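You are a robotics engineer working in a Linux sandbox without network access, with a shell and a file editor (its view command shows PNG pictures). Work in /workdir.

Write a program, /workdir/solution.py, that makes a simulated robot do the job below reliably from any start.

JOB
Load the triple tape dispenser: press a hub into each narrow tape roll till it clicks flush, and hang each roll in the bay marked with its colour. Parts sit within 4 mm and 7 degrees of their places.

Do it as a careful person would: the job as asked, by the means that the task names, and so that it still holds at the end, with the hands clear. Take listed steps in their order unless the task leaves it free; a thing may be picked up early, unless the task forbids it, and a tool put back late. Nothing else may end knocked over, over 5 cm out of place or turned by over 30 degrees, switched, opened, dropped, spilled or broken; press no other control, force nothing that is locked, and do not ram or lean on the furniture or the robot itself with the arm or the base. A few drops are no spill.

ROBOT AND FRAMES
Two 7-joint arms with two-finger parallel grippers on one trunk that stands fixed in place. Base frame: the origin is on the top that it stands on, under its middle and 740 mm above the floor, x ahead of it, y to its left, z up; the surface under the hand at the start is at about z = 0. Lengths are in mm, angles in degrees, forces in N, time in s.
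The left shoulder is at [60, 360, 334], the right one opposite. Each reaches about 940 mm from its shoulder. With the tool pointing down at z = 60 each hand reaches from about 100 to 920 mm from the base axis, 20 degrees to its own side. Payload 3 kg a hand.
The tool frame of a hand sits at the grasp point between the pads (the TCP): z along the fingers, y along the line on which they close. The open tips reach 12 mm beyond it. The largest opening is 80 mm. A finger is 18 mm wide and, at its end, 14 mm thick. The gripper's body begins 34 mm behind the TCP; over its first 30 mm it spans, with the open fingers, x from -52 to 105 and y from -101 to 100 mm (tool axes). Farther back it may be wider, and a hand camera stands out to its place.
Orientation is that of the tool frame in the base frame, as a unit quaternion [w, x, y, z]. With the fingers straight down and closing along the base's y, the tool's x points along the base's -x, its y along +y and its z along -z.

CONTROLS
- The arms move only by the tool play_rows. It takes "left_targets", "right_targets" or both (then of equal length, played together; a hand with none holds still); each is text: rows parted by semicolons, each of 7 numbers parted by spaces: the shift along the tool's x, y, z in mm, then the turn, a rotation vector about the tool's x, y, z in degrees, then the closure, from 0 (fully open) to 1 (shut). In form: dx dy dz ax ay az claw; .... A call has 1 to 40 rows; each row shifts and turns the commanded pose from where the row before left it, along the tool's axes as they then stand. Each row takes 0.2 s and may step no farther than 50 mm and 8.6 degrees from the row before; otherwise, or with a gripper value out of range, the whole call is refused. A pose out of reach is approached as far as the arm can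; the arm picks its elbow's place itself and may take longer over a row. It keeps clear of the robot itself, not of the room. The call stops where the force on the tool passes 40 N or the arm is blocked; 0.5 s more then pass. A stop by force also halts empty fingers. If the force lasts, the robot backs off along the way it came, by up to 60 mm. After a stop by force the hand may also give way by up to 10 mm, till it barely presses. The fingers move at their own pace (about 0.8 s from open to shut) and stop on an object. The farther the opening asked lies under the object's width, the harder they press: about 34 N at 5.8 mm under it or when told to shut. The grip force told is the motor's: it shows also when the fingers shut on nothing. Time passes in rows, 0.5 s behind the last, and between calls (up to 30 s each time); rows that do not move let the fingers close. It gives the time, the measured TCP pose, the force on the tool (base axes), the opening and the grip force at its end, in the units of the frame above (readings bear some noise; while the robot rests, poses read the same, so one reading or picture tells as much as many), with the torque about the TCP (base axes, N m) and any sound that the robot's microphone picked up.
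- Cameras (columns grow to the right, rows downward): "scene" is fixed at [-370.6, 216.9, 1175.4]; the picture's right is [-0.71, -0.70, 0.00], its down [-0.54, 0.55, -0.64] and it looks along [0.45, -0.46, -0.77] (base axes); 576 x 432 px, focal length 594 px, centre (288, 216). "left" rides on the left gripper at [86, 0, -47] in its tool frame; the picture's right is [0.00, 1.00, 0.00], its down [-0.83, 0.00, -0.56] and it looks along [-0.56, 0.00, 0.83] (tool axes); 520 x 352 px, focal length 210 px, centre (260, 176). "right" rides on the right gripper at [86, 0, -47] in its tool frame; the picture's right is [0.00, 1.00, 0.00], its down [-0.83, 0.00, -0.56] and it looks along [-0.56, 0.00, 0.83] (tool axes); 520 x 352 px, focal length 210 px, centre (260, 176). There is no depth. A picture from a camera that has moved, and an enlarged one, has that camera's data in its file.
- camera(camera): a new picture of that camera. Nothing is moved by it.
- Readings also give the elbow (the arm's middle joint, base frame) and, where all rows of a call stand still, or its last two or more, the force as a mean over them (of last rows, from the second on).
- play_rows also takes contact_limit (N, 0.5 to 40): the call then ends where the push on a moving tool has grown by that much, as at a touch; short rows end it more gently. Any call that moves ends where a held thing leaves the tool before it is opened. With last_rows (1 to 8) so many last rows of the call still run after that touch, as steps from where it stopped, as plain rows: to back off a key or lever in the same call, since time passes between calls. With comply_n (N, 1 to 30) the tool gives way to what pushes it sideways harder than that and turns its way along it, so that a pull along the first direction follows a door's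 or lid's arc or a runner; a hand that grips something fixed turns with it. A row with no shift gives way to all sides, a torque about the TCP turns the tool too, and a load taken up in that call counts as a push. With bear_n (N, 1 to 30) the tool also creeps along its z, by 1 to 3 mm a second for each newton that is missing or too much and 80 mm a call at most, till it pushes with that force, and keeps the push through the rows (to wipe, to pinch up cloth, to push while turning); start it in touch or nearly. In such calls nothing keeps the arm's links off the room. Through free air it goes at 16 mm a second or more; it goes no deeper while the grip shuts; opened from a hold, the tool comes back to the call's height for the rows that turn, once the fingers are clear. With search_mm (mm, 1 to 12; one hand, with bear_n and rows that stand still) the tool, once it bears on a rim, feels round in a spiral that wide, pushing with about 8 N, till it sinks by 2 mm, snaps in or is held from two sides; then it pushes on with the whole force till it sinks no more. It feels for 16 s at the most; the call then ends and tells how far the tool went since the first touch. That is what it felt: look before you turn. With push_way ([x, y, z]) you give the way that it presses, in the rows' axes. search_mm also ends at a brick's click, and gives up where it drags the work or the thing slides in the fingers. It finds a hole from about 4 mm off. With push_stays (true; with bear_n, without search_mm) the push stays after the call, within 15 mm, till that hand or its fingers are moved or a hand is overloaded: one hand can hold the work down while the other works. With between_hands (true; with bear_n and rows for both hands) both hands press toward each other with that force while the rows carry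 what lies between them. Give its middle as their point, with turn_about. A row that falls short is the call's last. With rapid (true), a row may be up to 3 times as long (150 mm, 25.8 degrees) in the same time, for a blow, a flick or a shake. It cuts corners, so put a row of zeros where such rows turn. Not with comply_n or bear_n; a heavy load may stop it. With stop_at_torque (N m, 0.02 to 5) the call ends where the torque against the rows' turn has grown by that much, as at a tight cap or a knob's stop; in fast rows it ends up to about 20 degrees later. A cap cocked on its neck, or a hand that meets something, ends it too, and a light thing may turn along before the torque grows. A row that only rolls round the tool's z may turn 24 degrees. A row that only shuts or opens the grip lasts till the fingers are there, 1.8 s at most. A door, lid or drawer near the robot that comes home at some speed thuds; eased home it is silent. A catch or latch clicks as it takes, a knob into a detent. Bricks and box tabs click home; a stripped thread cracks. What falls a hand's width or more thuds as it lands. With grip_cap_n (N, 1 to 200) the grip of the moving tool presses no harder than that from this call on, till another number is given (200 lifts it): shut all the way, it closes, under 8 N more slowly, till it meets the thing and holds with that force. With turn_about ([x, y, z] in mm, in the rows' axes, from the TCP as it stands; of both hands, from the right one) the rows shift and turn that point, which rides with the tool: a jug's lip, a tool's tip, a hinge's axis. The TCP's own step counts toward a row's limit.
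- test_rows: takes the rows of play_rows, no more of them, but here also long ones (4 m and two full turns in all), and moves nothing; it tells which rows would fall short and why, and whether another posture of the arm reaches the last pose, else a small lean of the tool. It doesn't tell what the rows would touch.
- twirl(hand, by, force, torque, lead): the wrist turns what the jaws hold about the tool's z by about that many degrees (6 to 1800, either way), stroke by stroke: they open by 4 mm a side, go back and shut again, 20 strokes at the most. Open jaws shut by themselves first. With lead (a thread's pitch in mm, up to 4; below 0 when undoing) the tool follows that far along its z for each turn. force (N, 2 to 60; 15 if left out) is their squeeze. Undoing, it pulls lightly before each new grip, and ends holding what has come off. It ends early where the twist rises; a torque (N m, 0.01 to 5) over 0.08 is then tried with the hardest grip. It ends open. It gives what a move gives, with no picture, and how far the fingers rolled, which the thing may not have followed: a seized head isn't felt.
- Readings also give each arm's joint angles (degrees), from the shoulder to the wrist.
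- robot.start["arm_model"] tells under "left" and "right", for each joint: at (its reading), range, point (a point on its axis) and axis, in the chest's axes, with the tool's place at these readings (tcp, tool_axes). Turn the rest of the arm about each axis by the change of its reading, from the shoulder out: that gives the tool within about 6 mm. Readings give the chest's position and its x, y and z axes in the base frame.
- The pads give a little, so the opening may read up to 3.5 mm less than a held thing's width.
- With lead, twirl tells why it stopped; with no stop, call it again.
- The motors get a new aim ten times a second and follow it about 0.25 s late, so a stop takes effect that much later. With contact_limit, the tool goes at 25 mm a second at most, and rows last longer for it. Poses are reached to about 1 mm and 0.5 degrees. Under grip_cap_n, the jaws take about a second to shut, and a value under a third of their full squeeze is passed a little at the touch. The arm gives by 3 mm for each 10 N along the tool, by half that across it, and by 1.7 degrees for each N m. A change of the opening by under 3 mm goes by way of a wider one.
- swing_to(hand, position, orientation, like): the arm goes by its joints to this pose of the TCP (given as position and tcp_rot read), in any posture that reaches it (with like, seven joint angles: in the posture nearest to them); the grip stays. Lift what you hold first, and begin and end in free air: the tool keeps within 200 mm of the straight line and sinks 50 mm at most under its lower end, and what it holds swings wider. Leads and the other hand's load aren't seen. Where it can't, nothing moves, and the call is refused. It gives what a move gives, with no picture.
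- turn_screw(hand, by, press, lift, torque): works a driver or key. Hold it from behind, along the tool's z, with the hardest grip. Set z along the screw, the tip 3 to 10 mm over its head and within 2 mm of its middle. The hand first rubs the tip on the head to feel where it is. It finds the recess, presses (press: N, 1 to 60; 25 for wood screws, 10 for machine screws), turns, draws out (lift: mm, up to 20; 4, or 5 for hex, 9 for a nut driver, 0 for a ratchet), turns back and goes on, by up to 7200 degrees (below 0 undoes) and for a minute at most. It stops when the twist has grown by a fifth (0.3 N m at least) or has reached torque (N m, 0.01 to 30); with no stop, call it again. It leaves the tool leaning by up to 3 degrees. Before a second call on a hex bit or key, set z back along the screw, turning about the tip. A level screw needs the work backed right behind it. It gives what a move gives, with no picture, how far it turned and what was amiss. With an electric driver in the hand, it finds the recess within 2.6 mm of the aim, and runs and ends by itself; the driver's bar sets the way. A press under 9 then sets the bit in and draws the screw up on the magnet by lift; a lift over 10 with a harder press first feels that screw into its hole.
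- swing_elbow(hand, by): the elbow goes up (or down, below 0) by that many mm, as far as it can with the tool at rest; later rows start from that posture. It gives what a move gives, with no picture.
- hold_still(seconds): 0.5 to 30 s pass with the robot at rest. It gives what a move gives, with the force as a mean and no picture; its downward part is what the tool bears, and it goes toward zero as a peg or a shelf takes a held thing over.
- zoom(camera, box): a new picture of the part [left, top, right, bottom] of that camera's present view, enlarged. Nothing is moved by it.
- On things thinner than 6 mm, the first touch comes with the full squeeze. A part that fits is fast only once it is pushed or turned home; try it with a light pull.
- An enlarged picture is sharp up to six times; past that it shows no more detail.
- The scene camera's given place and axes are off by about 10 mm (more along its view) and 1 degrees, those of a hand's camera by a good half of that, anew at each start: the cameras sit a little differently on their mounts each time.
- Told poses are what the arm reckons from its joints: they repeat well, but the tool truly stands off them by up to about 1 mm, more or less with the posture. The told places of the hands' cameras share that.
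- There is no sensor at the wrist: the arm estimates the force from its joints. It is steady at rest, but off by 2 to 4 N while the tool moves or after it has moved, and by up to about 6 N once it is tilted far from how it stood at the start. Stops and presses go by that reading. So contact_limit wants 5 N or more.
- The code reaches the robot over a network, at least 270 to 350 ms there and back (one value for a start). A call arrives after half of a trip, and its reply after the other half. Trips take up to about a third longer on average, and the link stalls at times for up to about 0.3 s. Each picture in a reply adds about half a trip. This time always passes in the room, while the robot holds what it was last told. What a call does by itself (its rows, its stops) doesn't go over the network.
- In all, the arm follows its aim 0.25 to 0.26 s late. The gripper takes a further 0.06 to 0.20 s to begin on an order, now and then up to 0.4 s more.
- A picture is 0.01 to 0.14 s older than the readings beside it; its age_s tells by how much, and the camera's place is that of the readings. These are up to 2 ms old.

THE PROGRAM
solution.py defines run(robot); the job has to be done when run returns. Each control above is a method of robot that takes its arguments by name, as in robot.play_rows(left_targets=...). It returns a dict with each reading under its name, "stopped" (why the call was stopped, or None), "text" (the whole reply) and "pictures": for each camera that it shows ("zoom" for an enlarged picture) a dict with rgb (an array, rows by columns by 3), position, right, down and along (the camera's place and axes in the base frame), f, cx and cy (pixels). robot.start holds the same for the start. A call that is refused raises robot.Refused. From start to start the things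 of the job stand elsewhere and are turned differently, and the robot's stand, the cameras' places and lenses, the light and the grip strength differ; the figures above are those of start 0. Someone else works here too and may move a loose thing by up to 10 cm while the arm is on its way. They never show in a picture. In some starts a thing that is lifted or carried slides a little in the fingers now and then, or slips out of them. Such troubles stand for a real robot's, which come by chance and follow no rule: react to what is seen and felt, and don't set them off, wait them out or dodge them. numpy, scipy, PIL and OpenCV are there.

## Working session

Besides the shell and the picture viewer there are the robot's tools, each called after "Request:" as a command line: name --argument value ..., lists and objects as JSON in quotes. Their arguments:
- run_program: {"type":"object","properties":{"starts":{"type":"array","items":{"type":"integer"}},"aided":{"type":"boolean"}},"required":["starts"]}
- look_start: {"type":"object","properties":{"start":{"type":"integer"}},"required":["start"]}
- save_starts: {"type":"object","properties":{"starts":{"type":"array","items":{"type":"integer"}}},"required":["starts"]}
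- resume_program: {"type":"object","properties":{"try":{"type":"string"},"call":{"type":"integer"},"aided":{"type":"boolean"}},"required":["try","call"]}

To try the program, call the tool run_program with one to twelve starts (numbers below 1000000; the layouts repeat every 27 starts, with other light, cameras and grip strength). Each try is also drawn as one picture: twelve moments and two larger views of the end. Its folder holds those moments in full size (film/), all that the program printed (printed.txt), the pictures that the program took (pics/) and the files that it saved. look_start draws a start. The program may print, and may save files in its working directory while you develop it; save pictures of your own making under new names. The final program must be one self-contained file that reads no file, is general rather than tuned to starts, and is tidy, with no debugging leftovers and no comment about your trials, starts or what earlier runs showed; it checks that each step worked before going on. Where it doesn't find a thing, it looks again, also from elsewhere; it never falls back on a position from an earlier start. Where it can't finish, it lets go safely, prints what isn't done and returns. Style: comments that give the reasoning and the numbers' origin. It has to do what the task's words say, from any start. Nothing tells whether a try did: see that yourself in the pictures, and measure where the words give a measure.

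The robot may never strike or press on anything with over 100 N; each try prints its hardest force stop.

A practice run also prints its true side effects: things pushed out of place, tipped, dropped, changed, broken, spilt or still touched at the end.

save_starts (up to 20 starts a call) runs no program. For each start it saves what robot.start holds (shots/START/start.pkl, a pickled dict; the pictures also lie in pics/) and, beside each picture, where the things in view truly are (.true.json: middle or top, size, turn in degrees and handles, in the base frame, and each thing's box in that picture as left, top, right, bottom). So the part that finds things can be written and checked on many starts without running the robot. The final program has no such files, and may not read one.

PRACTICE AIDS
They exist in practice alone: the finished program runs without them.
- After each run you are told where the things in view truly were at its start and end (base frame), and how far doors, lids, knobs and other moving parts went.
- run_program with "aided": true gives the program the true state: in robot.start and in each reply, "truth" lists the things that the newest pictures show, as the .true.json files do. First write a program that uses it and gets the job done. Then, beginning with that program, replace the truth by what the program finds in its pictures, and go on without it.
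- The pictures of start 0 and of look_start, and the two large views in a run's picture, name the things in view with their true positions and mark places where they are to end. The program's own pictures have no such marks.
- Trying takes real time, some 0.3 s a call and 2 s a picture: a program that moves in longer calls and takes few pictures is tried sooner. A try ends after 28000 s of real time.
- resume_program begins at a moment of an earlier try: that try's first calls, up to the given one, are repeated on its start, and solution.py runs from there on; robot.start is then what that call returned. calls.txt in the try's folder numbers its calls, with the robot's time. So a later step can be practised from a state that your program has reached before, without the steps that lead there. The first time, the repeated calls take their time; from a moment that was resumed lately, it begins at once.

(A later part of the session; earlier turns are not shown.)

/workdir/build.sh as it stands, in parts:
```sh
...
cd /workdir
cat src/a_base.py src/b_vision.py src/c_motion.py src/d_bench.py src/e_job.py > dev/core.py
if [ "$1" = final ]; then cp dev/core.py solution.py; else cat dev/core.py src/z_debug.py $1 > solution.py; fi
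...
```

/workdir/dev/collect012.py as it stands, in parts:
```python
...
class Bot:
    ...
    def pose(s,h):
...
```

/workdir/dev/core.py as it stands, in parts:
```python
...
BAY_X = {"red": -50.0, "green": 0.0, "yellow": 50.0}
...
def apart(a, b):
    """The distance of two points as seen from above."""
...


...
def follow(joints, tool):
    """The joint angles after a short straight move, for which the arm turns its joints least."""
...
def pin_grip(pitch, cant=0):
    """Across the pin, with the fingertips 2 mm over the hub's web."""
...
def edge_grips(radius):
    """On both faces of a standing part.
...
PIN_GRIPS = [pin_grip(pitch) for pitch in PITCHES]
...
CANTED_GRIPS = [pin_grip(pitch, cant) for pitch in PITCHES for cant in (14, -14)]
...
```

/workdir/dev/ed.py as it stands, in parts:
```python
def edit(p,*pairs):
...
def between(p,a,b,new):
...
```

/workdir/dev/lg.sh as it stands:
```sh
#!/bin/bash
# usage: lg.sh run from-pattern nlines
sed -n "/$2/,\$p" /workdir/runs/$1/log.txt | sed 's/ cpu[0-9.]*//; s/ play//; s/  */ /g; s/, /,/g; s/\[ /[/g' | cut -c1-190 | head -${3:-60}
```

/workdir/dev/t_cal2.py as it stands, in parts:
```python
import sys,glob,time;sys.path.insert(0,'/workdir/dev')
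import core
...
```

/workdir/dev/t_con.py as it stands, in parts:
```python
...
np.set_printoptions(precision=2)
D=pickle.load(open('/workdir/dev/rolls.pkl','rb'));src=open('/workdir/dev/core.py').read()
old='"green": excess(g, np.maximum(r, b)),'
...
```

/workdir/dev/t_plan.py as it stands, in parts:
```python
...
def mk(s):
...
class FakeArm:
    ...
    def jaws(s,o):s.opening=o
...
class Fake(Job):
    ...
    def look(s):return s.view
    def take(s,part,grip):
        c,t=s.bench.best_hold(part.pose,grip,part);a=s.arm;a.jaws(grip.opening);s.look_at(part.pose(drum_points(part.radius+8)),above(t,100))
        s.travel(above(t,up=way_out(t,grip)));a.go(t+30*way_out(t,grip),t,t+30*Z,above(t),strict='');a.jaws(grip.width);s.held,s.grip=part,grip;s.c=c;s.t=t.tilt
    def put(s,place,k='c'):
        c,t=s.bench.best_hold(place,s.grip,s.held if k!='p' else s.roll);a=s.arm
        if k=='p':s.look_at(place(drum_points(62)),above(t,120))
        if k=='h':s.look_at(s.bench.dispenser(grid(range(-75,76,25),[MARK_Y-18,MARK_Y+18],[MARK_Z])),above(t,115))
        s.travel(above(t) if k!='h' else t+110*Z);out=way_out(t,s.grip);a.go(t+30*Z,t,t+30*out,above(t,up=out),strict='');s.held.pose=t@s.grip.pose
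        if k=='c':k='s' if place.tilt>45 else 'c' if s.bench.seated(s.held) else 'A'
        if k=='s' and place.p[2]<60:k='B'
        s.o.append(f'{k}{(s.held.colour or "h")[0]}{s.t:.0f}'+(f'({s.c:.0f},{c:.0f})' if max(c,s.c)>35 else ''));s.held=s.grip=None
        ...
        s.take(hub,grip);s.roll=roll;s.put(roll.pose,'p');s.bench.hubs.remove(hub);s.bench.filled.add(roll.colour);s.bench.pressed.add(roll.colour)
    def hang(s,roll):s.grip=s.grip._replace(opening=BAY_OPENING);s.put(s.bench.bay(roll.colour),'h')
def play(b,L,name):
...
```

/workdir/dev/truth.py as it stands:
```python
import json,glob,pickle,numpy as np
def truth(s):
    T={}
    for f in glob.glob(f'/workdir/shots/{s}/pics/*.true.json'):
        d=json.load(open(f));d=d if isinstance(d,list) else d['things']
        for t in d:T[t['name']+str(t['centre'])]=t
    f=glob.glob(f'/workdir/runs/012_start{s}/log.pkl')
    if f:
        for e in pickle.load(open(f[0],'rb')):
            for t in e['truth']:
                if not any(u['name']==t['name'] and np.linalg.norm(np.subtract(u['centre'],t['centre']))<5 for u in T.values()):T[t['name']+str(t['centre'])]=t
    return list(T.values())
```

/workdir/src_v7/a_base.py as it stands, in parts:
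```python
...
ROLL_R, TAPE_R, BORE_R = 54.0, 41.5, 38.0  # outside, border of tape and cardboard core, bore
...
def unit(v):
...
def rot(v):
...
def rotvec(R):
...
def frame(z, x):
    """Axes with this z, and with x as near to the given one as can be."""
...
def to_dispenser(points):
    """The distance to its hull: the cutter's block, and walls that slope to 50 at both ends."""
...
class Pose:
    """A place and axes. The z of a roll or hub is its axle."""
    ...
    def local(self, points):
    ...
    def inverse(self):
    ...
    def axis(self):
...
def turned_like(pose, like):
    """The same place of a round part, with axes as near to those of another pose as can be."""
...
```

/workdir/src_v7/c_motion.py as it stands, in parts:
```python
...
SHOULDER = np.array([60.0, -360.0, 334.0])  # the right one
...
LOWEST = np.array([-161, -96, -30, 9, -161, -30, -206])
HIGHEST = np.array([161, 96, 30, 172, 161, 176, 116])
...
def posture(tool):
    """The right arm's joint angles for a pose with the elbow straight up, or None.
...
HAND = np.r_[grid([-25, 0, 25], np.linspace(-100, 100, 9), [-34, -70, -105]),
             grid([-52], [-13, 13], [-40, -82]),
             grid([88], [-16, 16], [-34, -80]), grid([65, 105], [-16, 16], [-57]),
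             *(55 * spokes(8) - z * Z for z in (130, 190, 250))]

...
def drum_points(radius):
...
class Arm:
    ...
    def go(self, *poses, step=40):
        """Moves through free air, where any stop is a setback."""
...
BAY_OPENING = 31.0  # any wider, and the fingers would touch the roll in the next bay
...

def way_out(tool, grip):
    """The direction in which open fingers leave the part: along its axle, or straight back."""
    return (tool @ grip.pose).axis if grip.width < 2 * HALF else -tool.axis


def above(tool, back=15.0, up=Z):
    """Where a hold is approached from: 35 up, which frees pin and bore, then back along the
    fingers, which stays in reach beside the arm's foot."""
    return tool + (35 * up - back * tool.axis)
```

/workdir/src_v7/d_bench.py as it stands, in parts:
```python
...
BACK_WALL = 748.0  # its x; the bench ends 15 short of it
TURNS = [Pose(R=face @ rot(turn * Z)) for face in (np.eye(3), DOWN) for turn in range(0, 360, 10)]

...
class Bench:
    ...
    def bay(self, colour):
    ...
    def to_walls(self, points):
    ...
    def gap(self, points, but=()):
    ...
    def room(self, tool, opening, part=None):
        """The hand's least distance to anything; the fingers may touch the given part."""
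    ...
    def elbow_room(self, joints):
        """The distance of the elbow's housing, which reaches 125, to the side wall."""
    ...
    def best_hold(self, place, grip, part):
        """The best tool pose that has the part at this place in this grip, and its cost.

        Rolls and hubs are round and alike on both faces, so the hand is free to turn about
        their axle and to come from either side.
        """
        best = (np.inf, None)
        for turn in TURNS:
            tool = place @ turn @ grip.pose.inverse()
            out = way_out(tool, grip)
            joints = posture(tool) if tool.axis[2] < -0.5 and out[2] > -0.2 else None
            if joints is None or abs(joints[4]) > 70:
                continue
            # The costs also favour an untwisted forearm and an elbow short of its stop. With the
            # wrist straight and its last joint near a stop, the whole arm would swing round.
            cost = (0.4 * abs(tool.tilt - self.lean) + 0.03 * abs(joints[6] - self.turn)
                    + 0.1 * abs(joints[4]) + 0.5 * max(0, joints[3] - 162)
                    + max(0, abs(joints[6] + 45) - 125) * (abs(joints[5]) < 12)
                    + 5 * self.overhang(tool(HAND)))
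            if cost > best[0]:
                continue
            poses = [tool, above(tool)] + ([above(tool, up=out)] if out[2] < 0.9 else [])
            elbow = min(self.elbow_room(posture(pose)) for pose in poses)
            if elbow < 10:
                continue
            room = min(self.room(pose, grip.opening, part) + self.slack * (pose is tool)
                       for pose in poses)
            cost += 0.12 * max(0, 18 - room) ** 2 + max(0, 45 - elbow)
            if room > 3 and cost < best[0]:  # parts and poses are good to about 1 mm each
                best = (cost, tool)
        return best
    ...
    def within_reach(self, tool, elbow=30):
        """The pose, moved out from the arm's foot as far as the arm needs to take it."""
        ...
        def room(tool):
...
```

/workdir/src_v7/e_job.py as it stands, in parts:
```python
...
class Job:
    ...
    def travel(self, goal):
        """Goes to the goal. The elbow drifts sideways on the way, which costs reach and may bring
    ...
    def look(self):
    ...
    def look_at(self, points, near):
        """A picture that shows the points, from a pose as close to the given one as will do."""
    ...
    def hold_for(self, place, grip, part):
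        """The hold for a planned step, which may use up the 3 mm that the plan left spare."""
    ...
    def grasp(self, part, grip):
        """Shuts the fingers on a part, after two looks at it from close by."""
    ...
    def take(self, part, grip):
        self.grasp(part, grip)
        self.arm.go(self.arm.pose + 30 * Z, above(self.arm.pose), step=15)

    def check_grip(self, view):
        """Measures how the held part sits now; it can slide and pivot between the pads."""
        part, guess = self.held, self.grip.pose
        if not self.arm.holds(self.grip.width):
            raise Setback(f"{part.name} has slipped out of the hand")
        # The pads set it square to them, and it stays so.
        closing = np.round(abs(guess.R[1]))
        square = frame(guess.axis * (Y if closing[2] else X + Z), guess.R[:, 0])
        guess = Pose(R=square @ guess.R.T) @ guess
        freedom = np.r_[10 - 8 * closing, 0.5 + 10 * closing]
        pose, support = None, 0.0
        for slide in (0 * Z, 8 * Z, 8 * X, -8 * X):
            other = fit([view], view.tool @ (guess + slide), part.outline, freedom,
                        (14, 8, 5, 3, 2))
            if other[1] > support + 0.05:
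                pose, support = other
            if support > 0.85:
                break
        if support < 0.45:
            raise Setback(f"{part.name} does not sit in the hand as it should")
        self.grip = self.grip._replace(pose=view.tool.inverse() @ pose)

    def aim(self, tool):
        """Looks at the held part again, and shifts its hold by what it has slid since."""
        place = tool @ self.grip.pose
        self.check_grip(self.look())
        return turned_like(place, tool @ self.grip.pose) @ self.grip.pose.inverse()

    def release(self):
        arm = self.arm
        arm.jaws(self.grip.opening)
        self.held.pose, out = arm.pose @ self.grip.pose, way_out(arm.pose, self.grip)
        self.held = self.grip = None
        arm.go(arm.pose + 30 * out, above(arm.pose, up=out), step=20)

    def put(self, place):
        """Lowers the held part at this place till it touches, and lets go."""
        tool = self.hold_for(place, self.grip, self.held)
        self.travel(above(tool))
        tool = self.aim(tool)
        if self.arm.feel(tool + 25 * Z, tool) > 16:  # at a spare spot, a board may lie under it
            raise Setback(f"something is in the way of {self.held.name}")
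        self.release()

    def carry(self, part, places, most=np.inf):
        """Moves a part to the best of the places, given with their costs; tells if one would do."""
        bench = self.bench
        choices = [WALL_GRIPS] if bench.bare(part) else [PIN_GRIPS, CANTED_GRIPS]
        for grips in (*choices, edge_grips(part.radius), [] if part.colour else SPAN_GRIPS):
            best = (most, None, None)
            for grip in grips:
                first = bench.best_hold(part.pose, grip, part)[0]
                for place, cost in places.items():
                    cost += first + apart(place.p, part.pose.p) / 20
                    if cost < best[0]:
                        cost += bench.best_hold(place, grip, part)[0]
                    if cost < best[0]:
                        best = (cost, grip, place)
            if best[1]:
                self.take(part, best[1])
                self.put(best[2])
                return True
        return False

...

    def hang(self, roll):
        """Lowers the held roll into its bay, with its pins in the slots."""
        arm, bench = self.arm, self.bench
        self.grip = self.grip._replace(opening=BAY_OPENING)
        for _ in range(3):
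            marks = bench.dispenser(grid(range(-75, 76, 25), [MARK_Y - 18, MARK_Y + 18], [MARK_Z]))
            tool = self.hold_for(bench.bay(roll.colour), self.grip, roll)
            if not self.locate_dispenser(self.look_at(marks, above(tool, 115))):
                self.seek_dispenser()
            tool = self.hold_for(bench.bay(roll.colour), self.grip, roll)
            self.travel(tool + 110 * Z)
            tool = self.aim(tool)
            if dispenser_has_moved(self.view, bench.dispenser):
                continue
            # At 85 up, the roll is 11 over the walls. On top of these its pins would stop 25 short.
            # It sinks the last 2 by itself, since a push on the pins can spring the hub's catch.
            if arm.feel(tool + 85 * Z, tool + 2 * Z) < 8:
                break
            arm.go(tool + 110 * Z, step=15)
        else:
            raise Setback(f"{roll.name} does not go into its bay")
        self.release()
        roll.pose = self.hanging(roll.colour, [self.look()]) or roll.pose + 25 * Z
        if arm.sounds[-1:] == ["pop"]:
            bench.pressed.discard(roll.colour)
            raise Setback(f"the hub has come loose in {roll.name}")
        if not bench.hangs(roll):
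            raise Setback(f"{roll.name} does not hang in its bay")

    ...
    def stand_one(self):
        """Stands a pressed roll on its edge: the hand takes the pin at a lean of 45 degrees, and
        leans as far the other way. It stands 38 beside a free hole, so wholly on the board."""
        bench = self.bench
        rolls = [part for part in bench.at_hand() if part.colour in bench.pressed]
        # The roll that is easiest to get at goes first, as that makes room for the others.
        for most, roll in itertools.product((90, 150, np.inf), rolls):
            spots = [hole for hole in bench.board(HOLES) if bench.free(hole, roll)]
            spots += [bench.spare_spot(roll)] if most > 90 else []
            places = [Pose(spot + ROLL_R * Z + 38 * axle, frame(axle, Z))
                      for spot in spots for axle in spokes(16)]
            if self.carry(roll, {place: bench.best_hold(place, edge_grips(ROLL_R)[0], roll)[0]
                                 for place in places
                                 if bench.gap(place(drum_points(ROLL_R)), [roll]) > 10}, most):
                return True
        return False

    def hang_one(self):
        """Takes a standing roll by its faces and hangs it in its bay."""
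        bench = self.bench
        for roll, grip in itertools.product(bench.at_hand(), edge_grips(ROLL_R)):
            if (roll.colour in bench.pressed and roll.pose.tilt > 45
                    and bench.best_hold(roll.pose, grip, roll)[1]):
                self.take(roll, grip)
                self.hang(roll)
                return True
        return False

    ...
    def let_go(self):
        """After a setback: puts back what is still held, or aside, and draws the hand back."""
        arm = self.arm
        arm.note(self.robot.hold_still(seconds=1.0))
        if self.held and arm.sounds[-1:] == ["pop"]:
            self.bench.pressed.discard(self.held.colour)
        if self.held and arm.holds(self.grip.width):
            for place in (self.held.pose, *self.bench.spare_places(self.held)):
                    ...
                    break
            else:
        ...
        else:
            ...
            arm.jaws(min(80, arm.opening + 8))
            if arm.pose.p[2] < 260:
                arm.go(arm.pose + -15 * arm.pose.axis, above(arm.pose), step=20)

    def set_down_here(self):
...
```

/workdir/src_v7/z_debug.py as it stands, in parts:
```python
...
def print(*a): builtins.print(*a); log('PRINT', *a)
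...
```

```bash
cd /workdir && dev/lg.sh 032_start322 '^   213 ' 48 | grep -v "camera$" | cut -c1-170; ls runs/032_start322 runs/032_start322/film | head -30
```

```text
 213 go r t487.4 [356.7,-17.2,179.3] F [0,0,0] op 30.7 q [36,-1,14,146,0,36,47] 
 fit hanging 1 outline [P[356.1 -17.9 70.4]t89.8,0.88]
< hang yellow[356.1 -17.9 70.4]t89.8 = None grip None
> grasp red[479.4 -2.6 24.1]t11.7 P[-12.9 6.4 22.3]t32.8
 215 jaws r t503.1 [356.8,-17.1,179.0] F [1,-1,2] op 27.7 q [36,-1,14,146,0,36,47] 
 216 go r t505.3 [460.7,68.5,176.4] F [0,0,2] op 27.7 q [40,32,10,95,-9,79,39] 
 fit find 1 outline [P[479.9 -2.8 23.7]t12.7,0.99]
 218 go r t507.7 [468.1,0.5,96.9] F [0,-2,2] op 27.7 q [36,31,8,109,-11,64,37] 
 fit grasp 2 outline [P[479.5 -2.3 24.2]t12.4,0.97]
 fit grasp 1 outline [P[479.5 -2.2 24.1]t12.4,1.00]
 220 feel r t511.4 [474.6,-3.1,49.8] F [-2,-1,2] op 27.7 q [36,37,7,107,-13,59,37] 
 221 jaws r t512.9 [474.9,-3.1,50.2] F [4,-2,2] op 8.4 q [36,37,7,108,-13,59,37] 
< grasp red[479.5 -2.3 24.2]t12.4 = None grip P[-11.8 6.8 22.6]t32.5
 222 go r t514.7 [477.8,3.0,98.7] F [0,-2,-2] op 8.6 q [36,32,7,107,-12,65,36] 
> put P[428.4 -264.9 66. ]t90.0
 223 go r t521.1 [464.8,-278.8,109.8] F [1,2,-3] op 8.6 q [-4,32,7,114,15,90,-130] 
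> check_grip V
 fit check_grip 1 outline [P[441. -265. 102.6]t77.1,0.89]
< check_grip = None grip P[-10.3 0.6 26.5]t22.0
 225 feel r t525.0 [454.3,-275.5,68.2] F [0,3,-2] op 8.6 q [-4,45,9,103,11,100,-133] ["stopped in row 11 (right hand): the force on the tool changed by as much as was ask
 226 jaws r t526.5 [454.2,-275.6,68.3] F [0,2,-2] op 27.5 q [-4,45,9,103,11,100,-134] 
 227 go r t528.9 [469.6,-287.0,71.3] F [1,2,-1] op 27.5 q [-5,47,9,99,10,103,-134] ['the right wrist leant on something,up to 44 N','stopped in row 3 (right hand): the ar
PRINT Setback: the right hand did not get there (stopped in row 3 (right hand): the arm was blocked (hand on something outside); the commanded pose is now the measured on
> let_go
 228 g hold r t530.7 [469.3,-287.2,71.2] F [-1,2,-2] op 27.5 q [-5,47,9,99,10,103,-134] 
 229 jaws r t532.0 [469.3,-287.2,71.1] F [-1,3,-2] op 35.7 q [-5,47,9,99,10,103,-134] 
 230 go r t533.5 [480.1,-289.7,90.0] F [1,2,-2] op 35.7 q [-5,47,9,97,10,107,-133] ['the right wrist leant on something,up to 35 N','stopped in row 3 (right hand): the ar
PRINT Setback: the right hand did not get there (stopped in row 3 (right hand): the arm was blocked; the commanded pose is now the measured one)
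> let_go
 231 g hold r t535.4 [480.1,-289.7,90.1] F [1,1,-2] op 35.7 q [-5,47,9,97,10,107,-133] ['the right wrist leant on something,up to 8 N']
 232 jaws r t536.6 [480.1,-289.7,90.1] F [1,1,-2] op 43.7 q [-5,47,9,97,10,107,-133] ['the right wrist leant on something,up to 8 N']
 233 go r t537.7 [480.0,-289.8,91.0] F [2,2,-2] op 43.7 q [-5,47,9,97,10,107,-133] ['the right wrist leant on something,up to 38 N','stopped in row 2 (right hand): the ar
PRINT Setback: the right hand did not get there (stopped in row 2 (right hand): the arm was blocked (hand on something outside); the commanded pose is now the measured on
> let_go
 234 g hold r t539.6 [480.0,-289.8,91.0] F [2,2,-2] op 43.7 q [-5,47,9,97,10,107,-133] ['the right wrist leant on something,up to 8 N']
 235 jaws r t540.8 [480.0,-289.7,90.9] F [2,2,-1] op 51.7 q [-5,47,9,97,10,107,-133] ['the right wrist leant on something,up to 6 N']
 236 go r t542.0 [479.7,-290.2,91.9] F [3,0,-2] op 51.7 q [-5,47,9,97,10,108,-133] ['the right wrist leant on something,up to 33 N','stopped in row 2 (right hand): the ar
PRINT Setback: the right hand did not get there (stopped in row 2 (right hand): the arm was blocked (hand on something outside); the commanded pose is now the measured on
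> let_go
 237 g hold r t543.8 [479.7,-290.2,91.9] F [3,1,-1] op 51.7 q [-5,47,9,97,10,108,-133] ['the right wrist leant on something,up to 6 N']
 238 jaws r t545.1 [479.7,-290.2,91.9] F [2,0,-1] op 59.6 q [-5,47,9,97,10,108,-133] ['the right wrist leant on something,up to 6 N']
 239 go r t546.2 [479.1,-290.5,93.3] F [1,3,0] op 59.6 q [-6,47,9,96,10,108,-133] ['the right wrist leant on something,up to 35 N','stopped in row 2 (right hand): the arm
PRINT Setback: the right hand did not get there (stopped in row 2 (right hand): the arm was blocked (hand on something outside); the commanded pose is now the measured on
> let_go
runs/032_start322:
calls.txt
film
film.png
log.txt
pics
printed.txt
rec.pkl
solution.py

runs/032_start322/film:
00_0s.png
01_24s.png
02_57s.png
03_96s.png
04_125s.png
05_165s.png
06_201s.png
07_258s.png
08_323s.png
09_401s.png
10_477s.png
11_565s.png
```

```bash
cd /workdir && cat > /tmp/e1.py <<'EOF'
import sys; sys.path.insert(0,'/workdir/dev')
from ed import *
edit('c_motion.py',
("for z in (130, 190, 250))]","for z in (130, 190, 250, 295))]"),
('''def way_out(tool, grip):''','''def squared(grip):
    """The grip once the part is lifted: the pads set it square to them, and it stays so."""
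    axes = grip.pose.R
    square = frame(grip.pose.axis * (Y if abs(axes[1, 2]) > 0.5 else X + Z), axes[:, 0])
    return grip._replace(pose=Pose(R=square @ axes.T) @ grip.pose)


def way_out(tool, grip):'''),
('''    return tool + (35 * up - back * tool.axis)
''','''    return tool + (35 * up - back * tool.axis)


def stations(tool, grip):
    """A hold, and the poses by which the hand comes and goes."""
    out = way_out(tool, grip)
    return [tool, above(tool)] + ([above(tool, up=out)] if out[2] < 0.9 else [])
'''))
edit('d_bench.py',
('''            out = way_out(tool, grip)
            joints = posture(tool) if tool.axis[2] < -0.5 and out[2] > -0.2 else None
''','''            from_above = tool.axis[2] < -0.5 and way_out(tool, grip)[2] > -0.2
            joints = posture(tool) if from_above else None
'''),
('''            poses = [tool, above(tool)] + ([above(tool, up=out)] if out[2] < 0.9 else [])
''','''            poses = stations(tool, grip) + ([tool + OVER_BAY] if in_dispenser else [])
'''),
('''        best = (np.inf, None)
        for turn in TURNS:''','''        best = (np.inf, None)
        in_dispenser = to_dispenser(self.dispenser.local(place.p)) < 0
        for turn in TURNS:'''),
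('''TURNS = [''','''OVER_BAY = 110 * Z  # so far up, a roll is clear of those that hang beside its bay
TURNS = ['''))
edit('e_job.py',
('''        self.arm.go(self.arm.pose + 30 * Z, above(self.arm.pose), step=15)

''','''        self.arm.go(self.arm.pose + 30 * Z, above(self.arm.pose), step=15)
        self.grip = squared(self.grip)

'''),
('''        part, guess = self.held, self.grip.pose
''','''        part, guess = self.held, squared(self.grip).pose
'''),
('''        # The pads set it square to them, and it stays so.
        closing = np.round(abs(guess.R[1]))
        square = frame(guess.axis * (Y if closing[2] else X + Z), guess.R[:, 0])
        guess = Pose(R=square @ guess.R.T) @ guess
''','''        closing = np.round(abs(guess.R[1]))
'''),
("cost += bench.best_hold(place, grip, part)[0]","cost += bench.best_hold(place, squared(grip), part)[0]"),
("self.travel(tool + 110 * Z)","self.travel(tool + OVER_BAY)"),
("arm.go(tool + 110 * Z, step=15)","arm.go(tool + OVER_BAY, step=15)"),
)
between('e_job.py','    def aim(self, tool):','    def release(self):','''    def aim(self, tool, part):
        """Looks at the held part again, and corrects its hold by what it has slid and pivoted.

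        The hand turns only as far as it has room; its fingers may touch the given part.
        """
        place = tool @ self.grip.pose
        self.check_grip(self.look())
        grip, now = self.grip, tool @ self.grip.pose
        turn = rotvec(turned_like(place, now).R @ now.R.T)
        for share in (1, 0.7, 0.4, 0):
            tool = Pose(place.p, rot(share * turn) @ now.R) @ grip.pose.inverse()
            if all(self.bench.room(pose, grip.opening, part) > -2 for pose in stations(tool, grip)):
                break
        return tool

''')
EOF
python /tmp/e1.py; grep -n "self.aim" src/e_job.py
```

```text
329:        tool = self.aim(tool)
375:            tool = self.aim(tool)
414:            tool = self.aim(tool)
```

```bash
cd /workdir && cat > /tmp/e2.py <<'EOF'
import sys; sys.path.insert(0,'/workdir/dev')
from ed import *
edit('e_job.py',
('''        self.travel(above(tool))
        tool = self.aim(tool)
        if self.arm.feel''','''        self.travel(above(tool))
        tool = self.aim(tool, self.held)
        if self.arm.feel'''),
("tool = self.aim(tool)\n","tool = self.aim(tool, roll)\n"),
('''    def hang(self, roll):
        """Lowers the held roll into its bay, with its pins in the slots."""
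        arm, bench = self.arm, self.bench
        self.grip = self.grip._replace(opening=BAY_OPENING)
        for _ in range(3):
''','''    def side_lean(self, tools):
        """How to lean the hand sideways at these poses, to the side where it has more room.

        A roll that slips out upright rolls away. From a lean of 12.5 degrees on, it topples.
        """
        def room(lean):
            return min(min(bench.room(tool @ lean, self.grip.width, self.held),
                           bench.gap((tool @ lean @ self.grip.pose)(rim), [self.held]),
                           bench.elbow_room(posture(bench.within_reach(tool @ lean))) - 15)
                       for tool in tools)

        bench, rim = self.bench, drum_points(ROLL_R)
        lean = max((Pose(R=rot(angle * X)) for angle in (25, -25)), key=room)
        return lean if room(lean) > 15 else Pose()

    def hang(self, roll, grip):
        """Takes a standing roll by its faces, and lowers it till its pins lie in the slots."""
        arm, bench = self.arm, self.bench
        self.grasp(roll, grip)
        self.grip = self.grip._replace(opening=BAY_OPENING)
        tool = self.hold_for(bench.bay(roll.colour), self.grip, roll)
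        lean = self.side_lean([above(arm.pose), above(tool, 115)])
        arm.go(arm.pose + 15 * Z, above(arm.pose) @ lean, step=15)
        for _ in range(3):
'''),
("self.look_at(marks, above(tool, 115))","self.look_at(marks, above(tool, 115) @ lean)"),
('''        """Takes a standing roll by its faces and hangs it in its bay."""
''',''),
('''                self.take(roll, grip)
                self.hang(roll)
''','''                self.hang(roll, grip)
'''),
('''            if arm.pose.p[2] < 260:
                arm.go(arm.pose + -15 * arm.pose.axis, above(arm.pose), step=20)
''','''            if arm.pose.p[2] < 260:  # back along the fingers, unless a wall is there
                backs = [arm.pose + 15 * unit(v) for v in (-arm.pose.axis, SHOULDER - arm.pose.p)]
                back = max(backs, key=lambda tool: min(self.bench.to_walls(tool(HAND)).min(), 5))
                arm.go(back, back + 35 * Z, step=20)
'''))
edit('e_job.py',("bench.elbow_room(posture(bench.within_reach(tool @ lean))) - 15)","bench.elbow_room(posture(tool @ lean)) - 15)"))
s=open('/workdir/dev/t_plan.py').read()
s=s.replace("a.go(t+30*way_out(t,grip),t,t+30*Z,above(t),strict='');a.jaws(grip.width);s.held,s.grip=part,grip;","a.go(t+30*way_out(t,grip),t,*([t+30*Z,above(t)] if lift else []),strict='');a.jaws(grip.width);s.held,s.grip=part,squared(grip);").replace("def take(s,part,grip):","def take(s,part,grip,lift=True):")
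s=s.replace("above(t,115))","above(t,115)@s.ln)")
s=s.replace("    def hang(s,roll):s.grip=s.grip._replace(opening=BAY_OPENING);s.put(s.bench.bay(roll.colour),'h')","""    def hang(s,roll,grip):
        s.take(roll,grip,False);s.grip=s.grip._replace(opening=BAY_OPENING);t=s.hold_for(s.bench.bay(roll.colour),s.grip,roll);a=s.arm
        s.ln=s.side_lean([above(a.pose),above(t,115)]);a.go(a.pose+15*Z,above(a.pose)@s.ln,strict='');s.put(s.bench.bay(roll.colour),'h')
        if s.ln.tilt<5:s.o.append('NOLEAN')""")
open('/workdir/dev/t_plan.py','w').write(s)
EOF
python /tmp/e2.py; ./build.sh; time bash dev/plans.sh
```

```text
1919 solution.py
0 27s sw14 dev6 gap15@8w elbow99 lim3 ph30
1 26s sw14 dev6 gap17@11w elbow99 lim0 ph0
2 28s sw8 dev6 gap15@1w elbow60 lim1 ph20
3 28s sw11 dev21 gap8@11w elbow28 lim3 ph0
4 28s sw13 dev26 gap20@9w elbow99 lim6 ph0
5 26s sw9 dev6 gap16@5 elbow24 lim2 ph30
6 23s sw5 dev16 gap11@3 elbow15 lim3 ph30
7 27s sw11 dev5 gap20@9w elbow99 lim0 ph0
8 31s sw10 dev5 gap16@6 elbow17 lim4 ph0 sr37(46,38)
9 27s sw20 dev13 gap18@8w elbow99 lim5 ph10
10 26s sw9 dev6 gap18@8w elbow99 lim6 ph0
11 25s sw9 dev17 gap17@8w elbow99 lim10 ph0
12 22s sw12 dev5 gap23@1w elbow99 lim8 ph20
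13 25s sw14 dev6 gap18@5w elbow65 lim2 ph0 Ah33
14 28s sw10 dev6 gap18@10 elbow99 lim2 ph0
15 27s sw13 dev6 gap18@9w elbow99 lim0 ph10
16 25s sw14 dev8 gap23@0w elbow99 lim12 ph0
17 26s sw10 dev21 gap18@9w elbow99 lim0 ph0
18 26s sw9 dev15 gap14@5w elbow31 lim14 ph0
19 25s sw5 dev12 gap22@1w elbow18 lim15 ph20
20 26s sw10 dev5 gap22@1w elbow16 lim0 ph30
21 25s sw13 dev13 gap17@8w elbow99 lim12 ph20
22 23s sw15 dev6 gap23@1w elbow99 lim0 ph10
23 25s sw10 dev20 gap17@8w elbow99 lim10 ph0
24 25s sw11 dev8 gap16@7w elbow99 lim12 ph0
25 25s sw7 dev11 gap16@3w elbow21 lim12 ph30
26 26s sw5 dev5 gap18@10w elbow37 lim6 ph0
real	6m5.412s
user	11m9.115s
sys	0m0.546s
```

```bash
cd /workdir && export OMP_NUM_THREADS=1 && cat > /tmp/t1.py <<'EOF'
import sys; sys.path.insert(0,'/workdir/dev')
from t_plan import *
_go=FakeArm.go
def go(s,*poses,step=40,strict='w'):
    for p in poses:
        g=s.gap
        _go(s,p,strict=strict)
        ex=s.joints-s.joints.clip(LOWEST-3,HIGHEST+3)
        if abs(ex).max()>5 or (s.gap!=g and s.gap[0]<12): print('  ',len(s.j.o),strict,p.p,round(p.tilt),s.joints,s.gap)
FakeArm.go=go
for s in map(int,sys.argv[1:]):
    b,L=mk(s);play(b,L,s)
EOF
(python /tmp/t1.py 19 3 > /tmp/a.txt &  python /tmp/t1.py 18 16 > /tmp/b.txt; wait); cat /tmp/a.txt /tmp/b.txt
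```

```text
   8  [ 356.5 -144.5  167.3] 25 [ -3.4 -21.1  47.1 167.9 -24.6  17.7  -1.4] (np.float64(21.508698557611137), '1w')
   10  [ 306.7 -101.5  167.3] 25 [  8.2 -22.   48.3 167.1 -20.5  23.7   6.1] (np.float64(21.508698557611137), '1w')
19 26s sw5 dev12 gap22@1w elbow18 lim15 cr0 cg45 ph0 ph20 ph0 sr45 hr0 sg45 hg0 sy45 hy0
   2 w [ 104.  -183.    74.1] 45 [ 62.9   4.8  10.8 163.7   1.5  56.6   1.7] (np.float64(9.715161930623424), '2w')
   2 w [ 104. -183.  110.] 45 [ 62.9  -3.6  11.5 164.5   3.2  64.1   0.5] (np.float64(9.715161888276043), '2w')
   11 w [157.   76.1 231.3] 0 [ 76.1  -8.7   1.4 145.    0.3  43.7  71.2] (np.float64(8.196274035332863), '11w')
3 26s sw11 dev21 gap8@11w elbow28 lim3 cr0 cg30 cy45 ph0 ph35 ph20 sr45 hr0 sg45 hg0 sy45 hy0
   7  [ 422.5 -282.8  167.3] 25 [-30.1 -20.5  46.2 172.2 -21.1   2.7 -29.8] (np.float64(14.337406113924771), '5w')
   11  [ 422.5 -282.8  167.3] 25 [-30.4 -20.6  47.2 172.4 -18.7   2.6 -31.5] (np.float64(14.337406113924771), '5w')
18 29s sw9 dev15 gap14@5w elbow31 lim14 cr0 cy20 cg30 ph0 ph30 ph20 sr45 hr0 sg45 hg0 sy45 hy0
   8  [ 162.1 -708.4  167.3] 25 [-108.8  -16.5   44.6  161.6  -24.8   33.7   23.1] (np.float64(22.847319317591715), '0w')
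16 26s sw14 dev8 gap23@0w elbow99 lim12 cr0 cg0 ph0 ph0 ph20 sr45 hr0 sg45 hg0 sy45 hy0
```

```bash
cd /workdir && export OMP_NUM_THREADS=1 && cat > /tmp/e3.py <<'EOF'
import sys; sys.path.insert(0,'/workdir/dev')
from ed import *
between('e_job.py','    def side_lean(self, tools):','    def hang(self','''    def side_lean(self, start, goal):
        """How to lean the hand sideways on its way, to the side where there is more room.

        A roll that slips out upright rolls away. From a lean of 12.5 degrees on, it topples.
        """
        def room(lean):
            ends = [start @ lean, goal @ lean]
            postures = [follow(self.arm.joints, ends[0]), *map(posture, ends)]
            rims = np.concatenate([(end @ self.grip.pose)(drum_points(ROLL_R)) for end in ends])
            return min(*map(self.bench.elbow_room, postures), self.bench.gap(rims, [self.held]),
                       *(self.bench.room(end, self.grip.width, self.held) for end in ends))

        lean = max((Pose(R=rot(angle * X)) for angle in (25, -25)), key=room)
        return lean if room(lean) > 15 else Pose()

''')
edit('e_job.py',("self.side_lean([above(arm.pose), above(tool, 115)])","self.side_lean(above(arm.pose), above(tool, 115))"),
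('''        # The roll that is easiest to get at goes first, as that makes room for the others.
''','''        # The farthest bay comes first, so that no roll is carried over those that hang. A roll
        # that is hard to get at waits till the others have made room.
        rolls.sort(key=lambda roll: -apart(bench.bay(roll.colour).p, bench.board.p))
'''))
EOF
python /tmp/e3.py; ./build.sh; grep BENCH runs/032_start321/log.txt | tail -1
cat > /tmp/t2.py <<'EOF'
import sys; sys.path.insert(0,'/workdir/dev')
from t_plan import *
import core
src=open('/workdir/dev/core.py').read()
rng=np.random.default_rng(int(sys.argv[1]))
G=[pin_grip(55),pin_grip(-45)]
n=0;res=collections.Counter()
while n<40:
    s=int(rng.integers(27));b,L=mk(s);b.hubs=[];b.pressed=set(BAY_X);b.filled=set(BAY_X)
    for c in BAY_X:b.rolls[c].pose=b.bay(c)
    r=b.rolls['green'];flat=rng.random()<0.4
    p=np.array([rng.uniform(100,690),b.board.p[1]+rng.uniform(-320,300),21 if flat else 54])
    r.pose=Pose(p) if flat else Pose(p,frame(rot(rng.uniform(0,180)*Z)[:,0],Z))
    if b.gap(r.pose(drum_points(54)),[r])<2:continue
    n+=1;ok=None
    for b.slack in (0,5):
        for name,gs in (('edge',edge_grips(54)),('pin',PIN_GRIPS),('cant',CANTED_GRIPS)):
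            if not ok and any(b.best_hold(r.pose,g,r)[1] for g in gs):ok=name+str(b.slack)
    if not ok:
        ok='steep' if any(b.best_hold(r.pose,g,r)[1] for g in G) else 'none'
        print(s,ok,p,r.pose.axis.round(1).tolist(),'gap',round(b.gap(r.pose(drum_points(54)),[r])),'wall',round(b.wall),'leaf',b.leaflet.p,'disp',b.dispenser.p,flush=True)
    res[flat,ok]+=1
print(res)
EOF
(timeout 550 python /tmp/t2.py 1 > /tmp/a.txt &  timeout 550 python /tmp/t2.py 2 > /tmp/b.txt; wait); cat /tmp/a.txt /tmp/b.txt
```

```text
1921 solution.py
  BENCH [red[ 333.6 -278.5   70.5]t89.5,green[ 539.7 -903.6   54. ]t90.0,yellow[ 318.7 -376.6   70.4]t89.9] P[ 291.  -322.2    0. ]t0.0 P[ 270.2 -605.9    0. ]t0.0 P[ 450.4 -272.6    0. ]t0.0 {'yellow', 'red', 'green'}
18 none [ 669. -490.   54.] [0.1, 1.0, 0.0] gap 25 wall -576 leaf [521.  28.   0.] disp [208.  34.   0.]
15 none [ 226. -883.   54.] [-0.0, 1.0, 0.0] gap 84 wall -980 leaf [ 493. -372.    0.] disp [ 359. -373.    0.]
17 none [ 113. -774.   54.] [0.4, 0.9, 0.0] gap 54 wall -862 leaf [ 518. -236.    0.] disp [ 333. -275.    0.]
7 steep [ 458. -897.   54.] [0.2, 1.0, 0.0] gap 13 wall -933 leaf [ 521. -395.    0.] disp [ 282. -351.    0.]
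Counter({(False, 'edge0'): 20, (True, 'pin0'): 16, (False, 'none'): 3, (False, 'steep'): 1})
Counter({(False, 'edge0'): 25, (True, 'pin0'): 14, (False, 'pin0'): 1})
```

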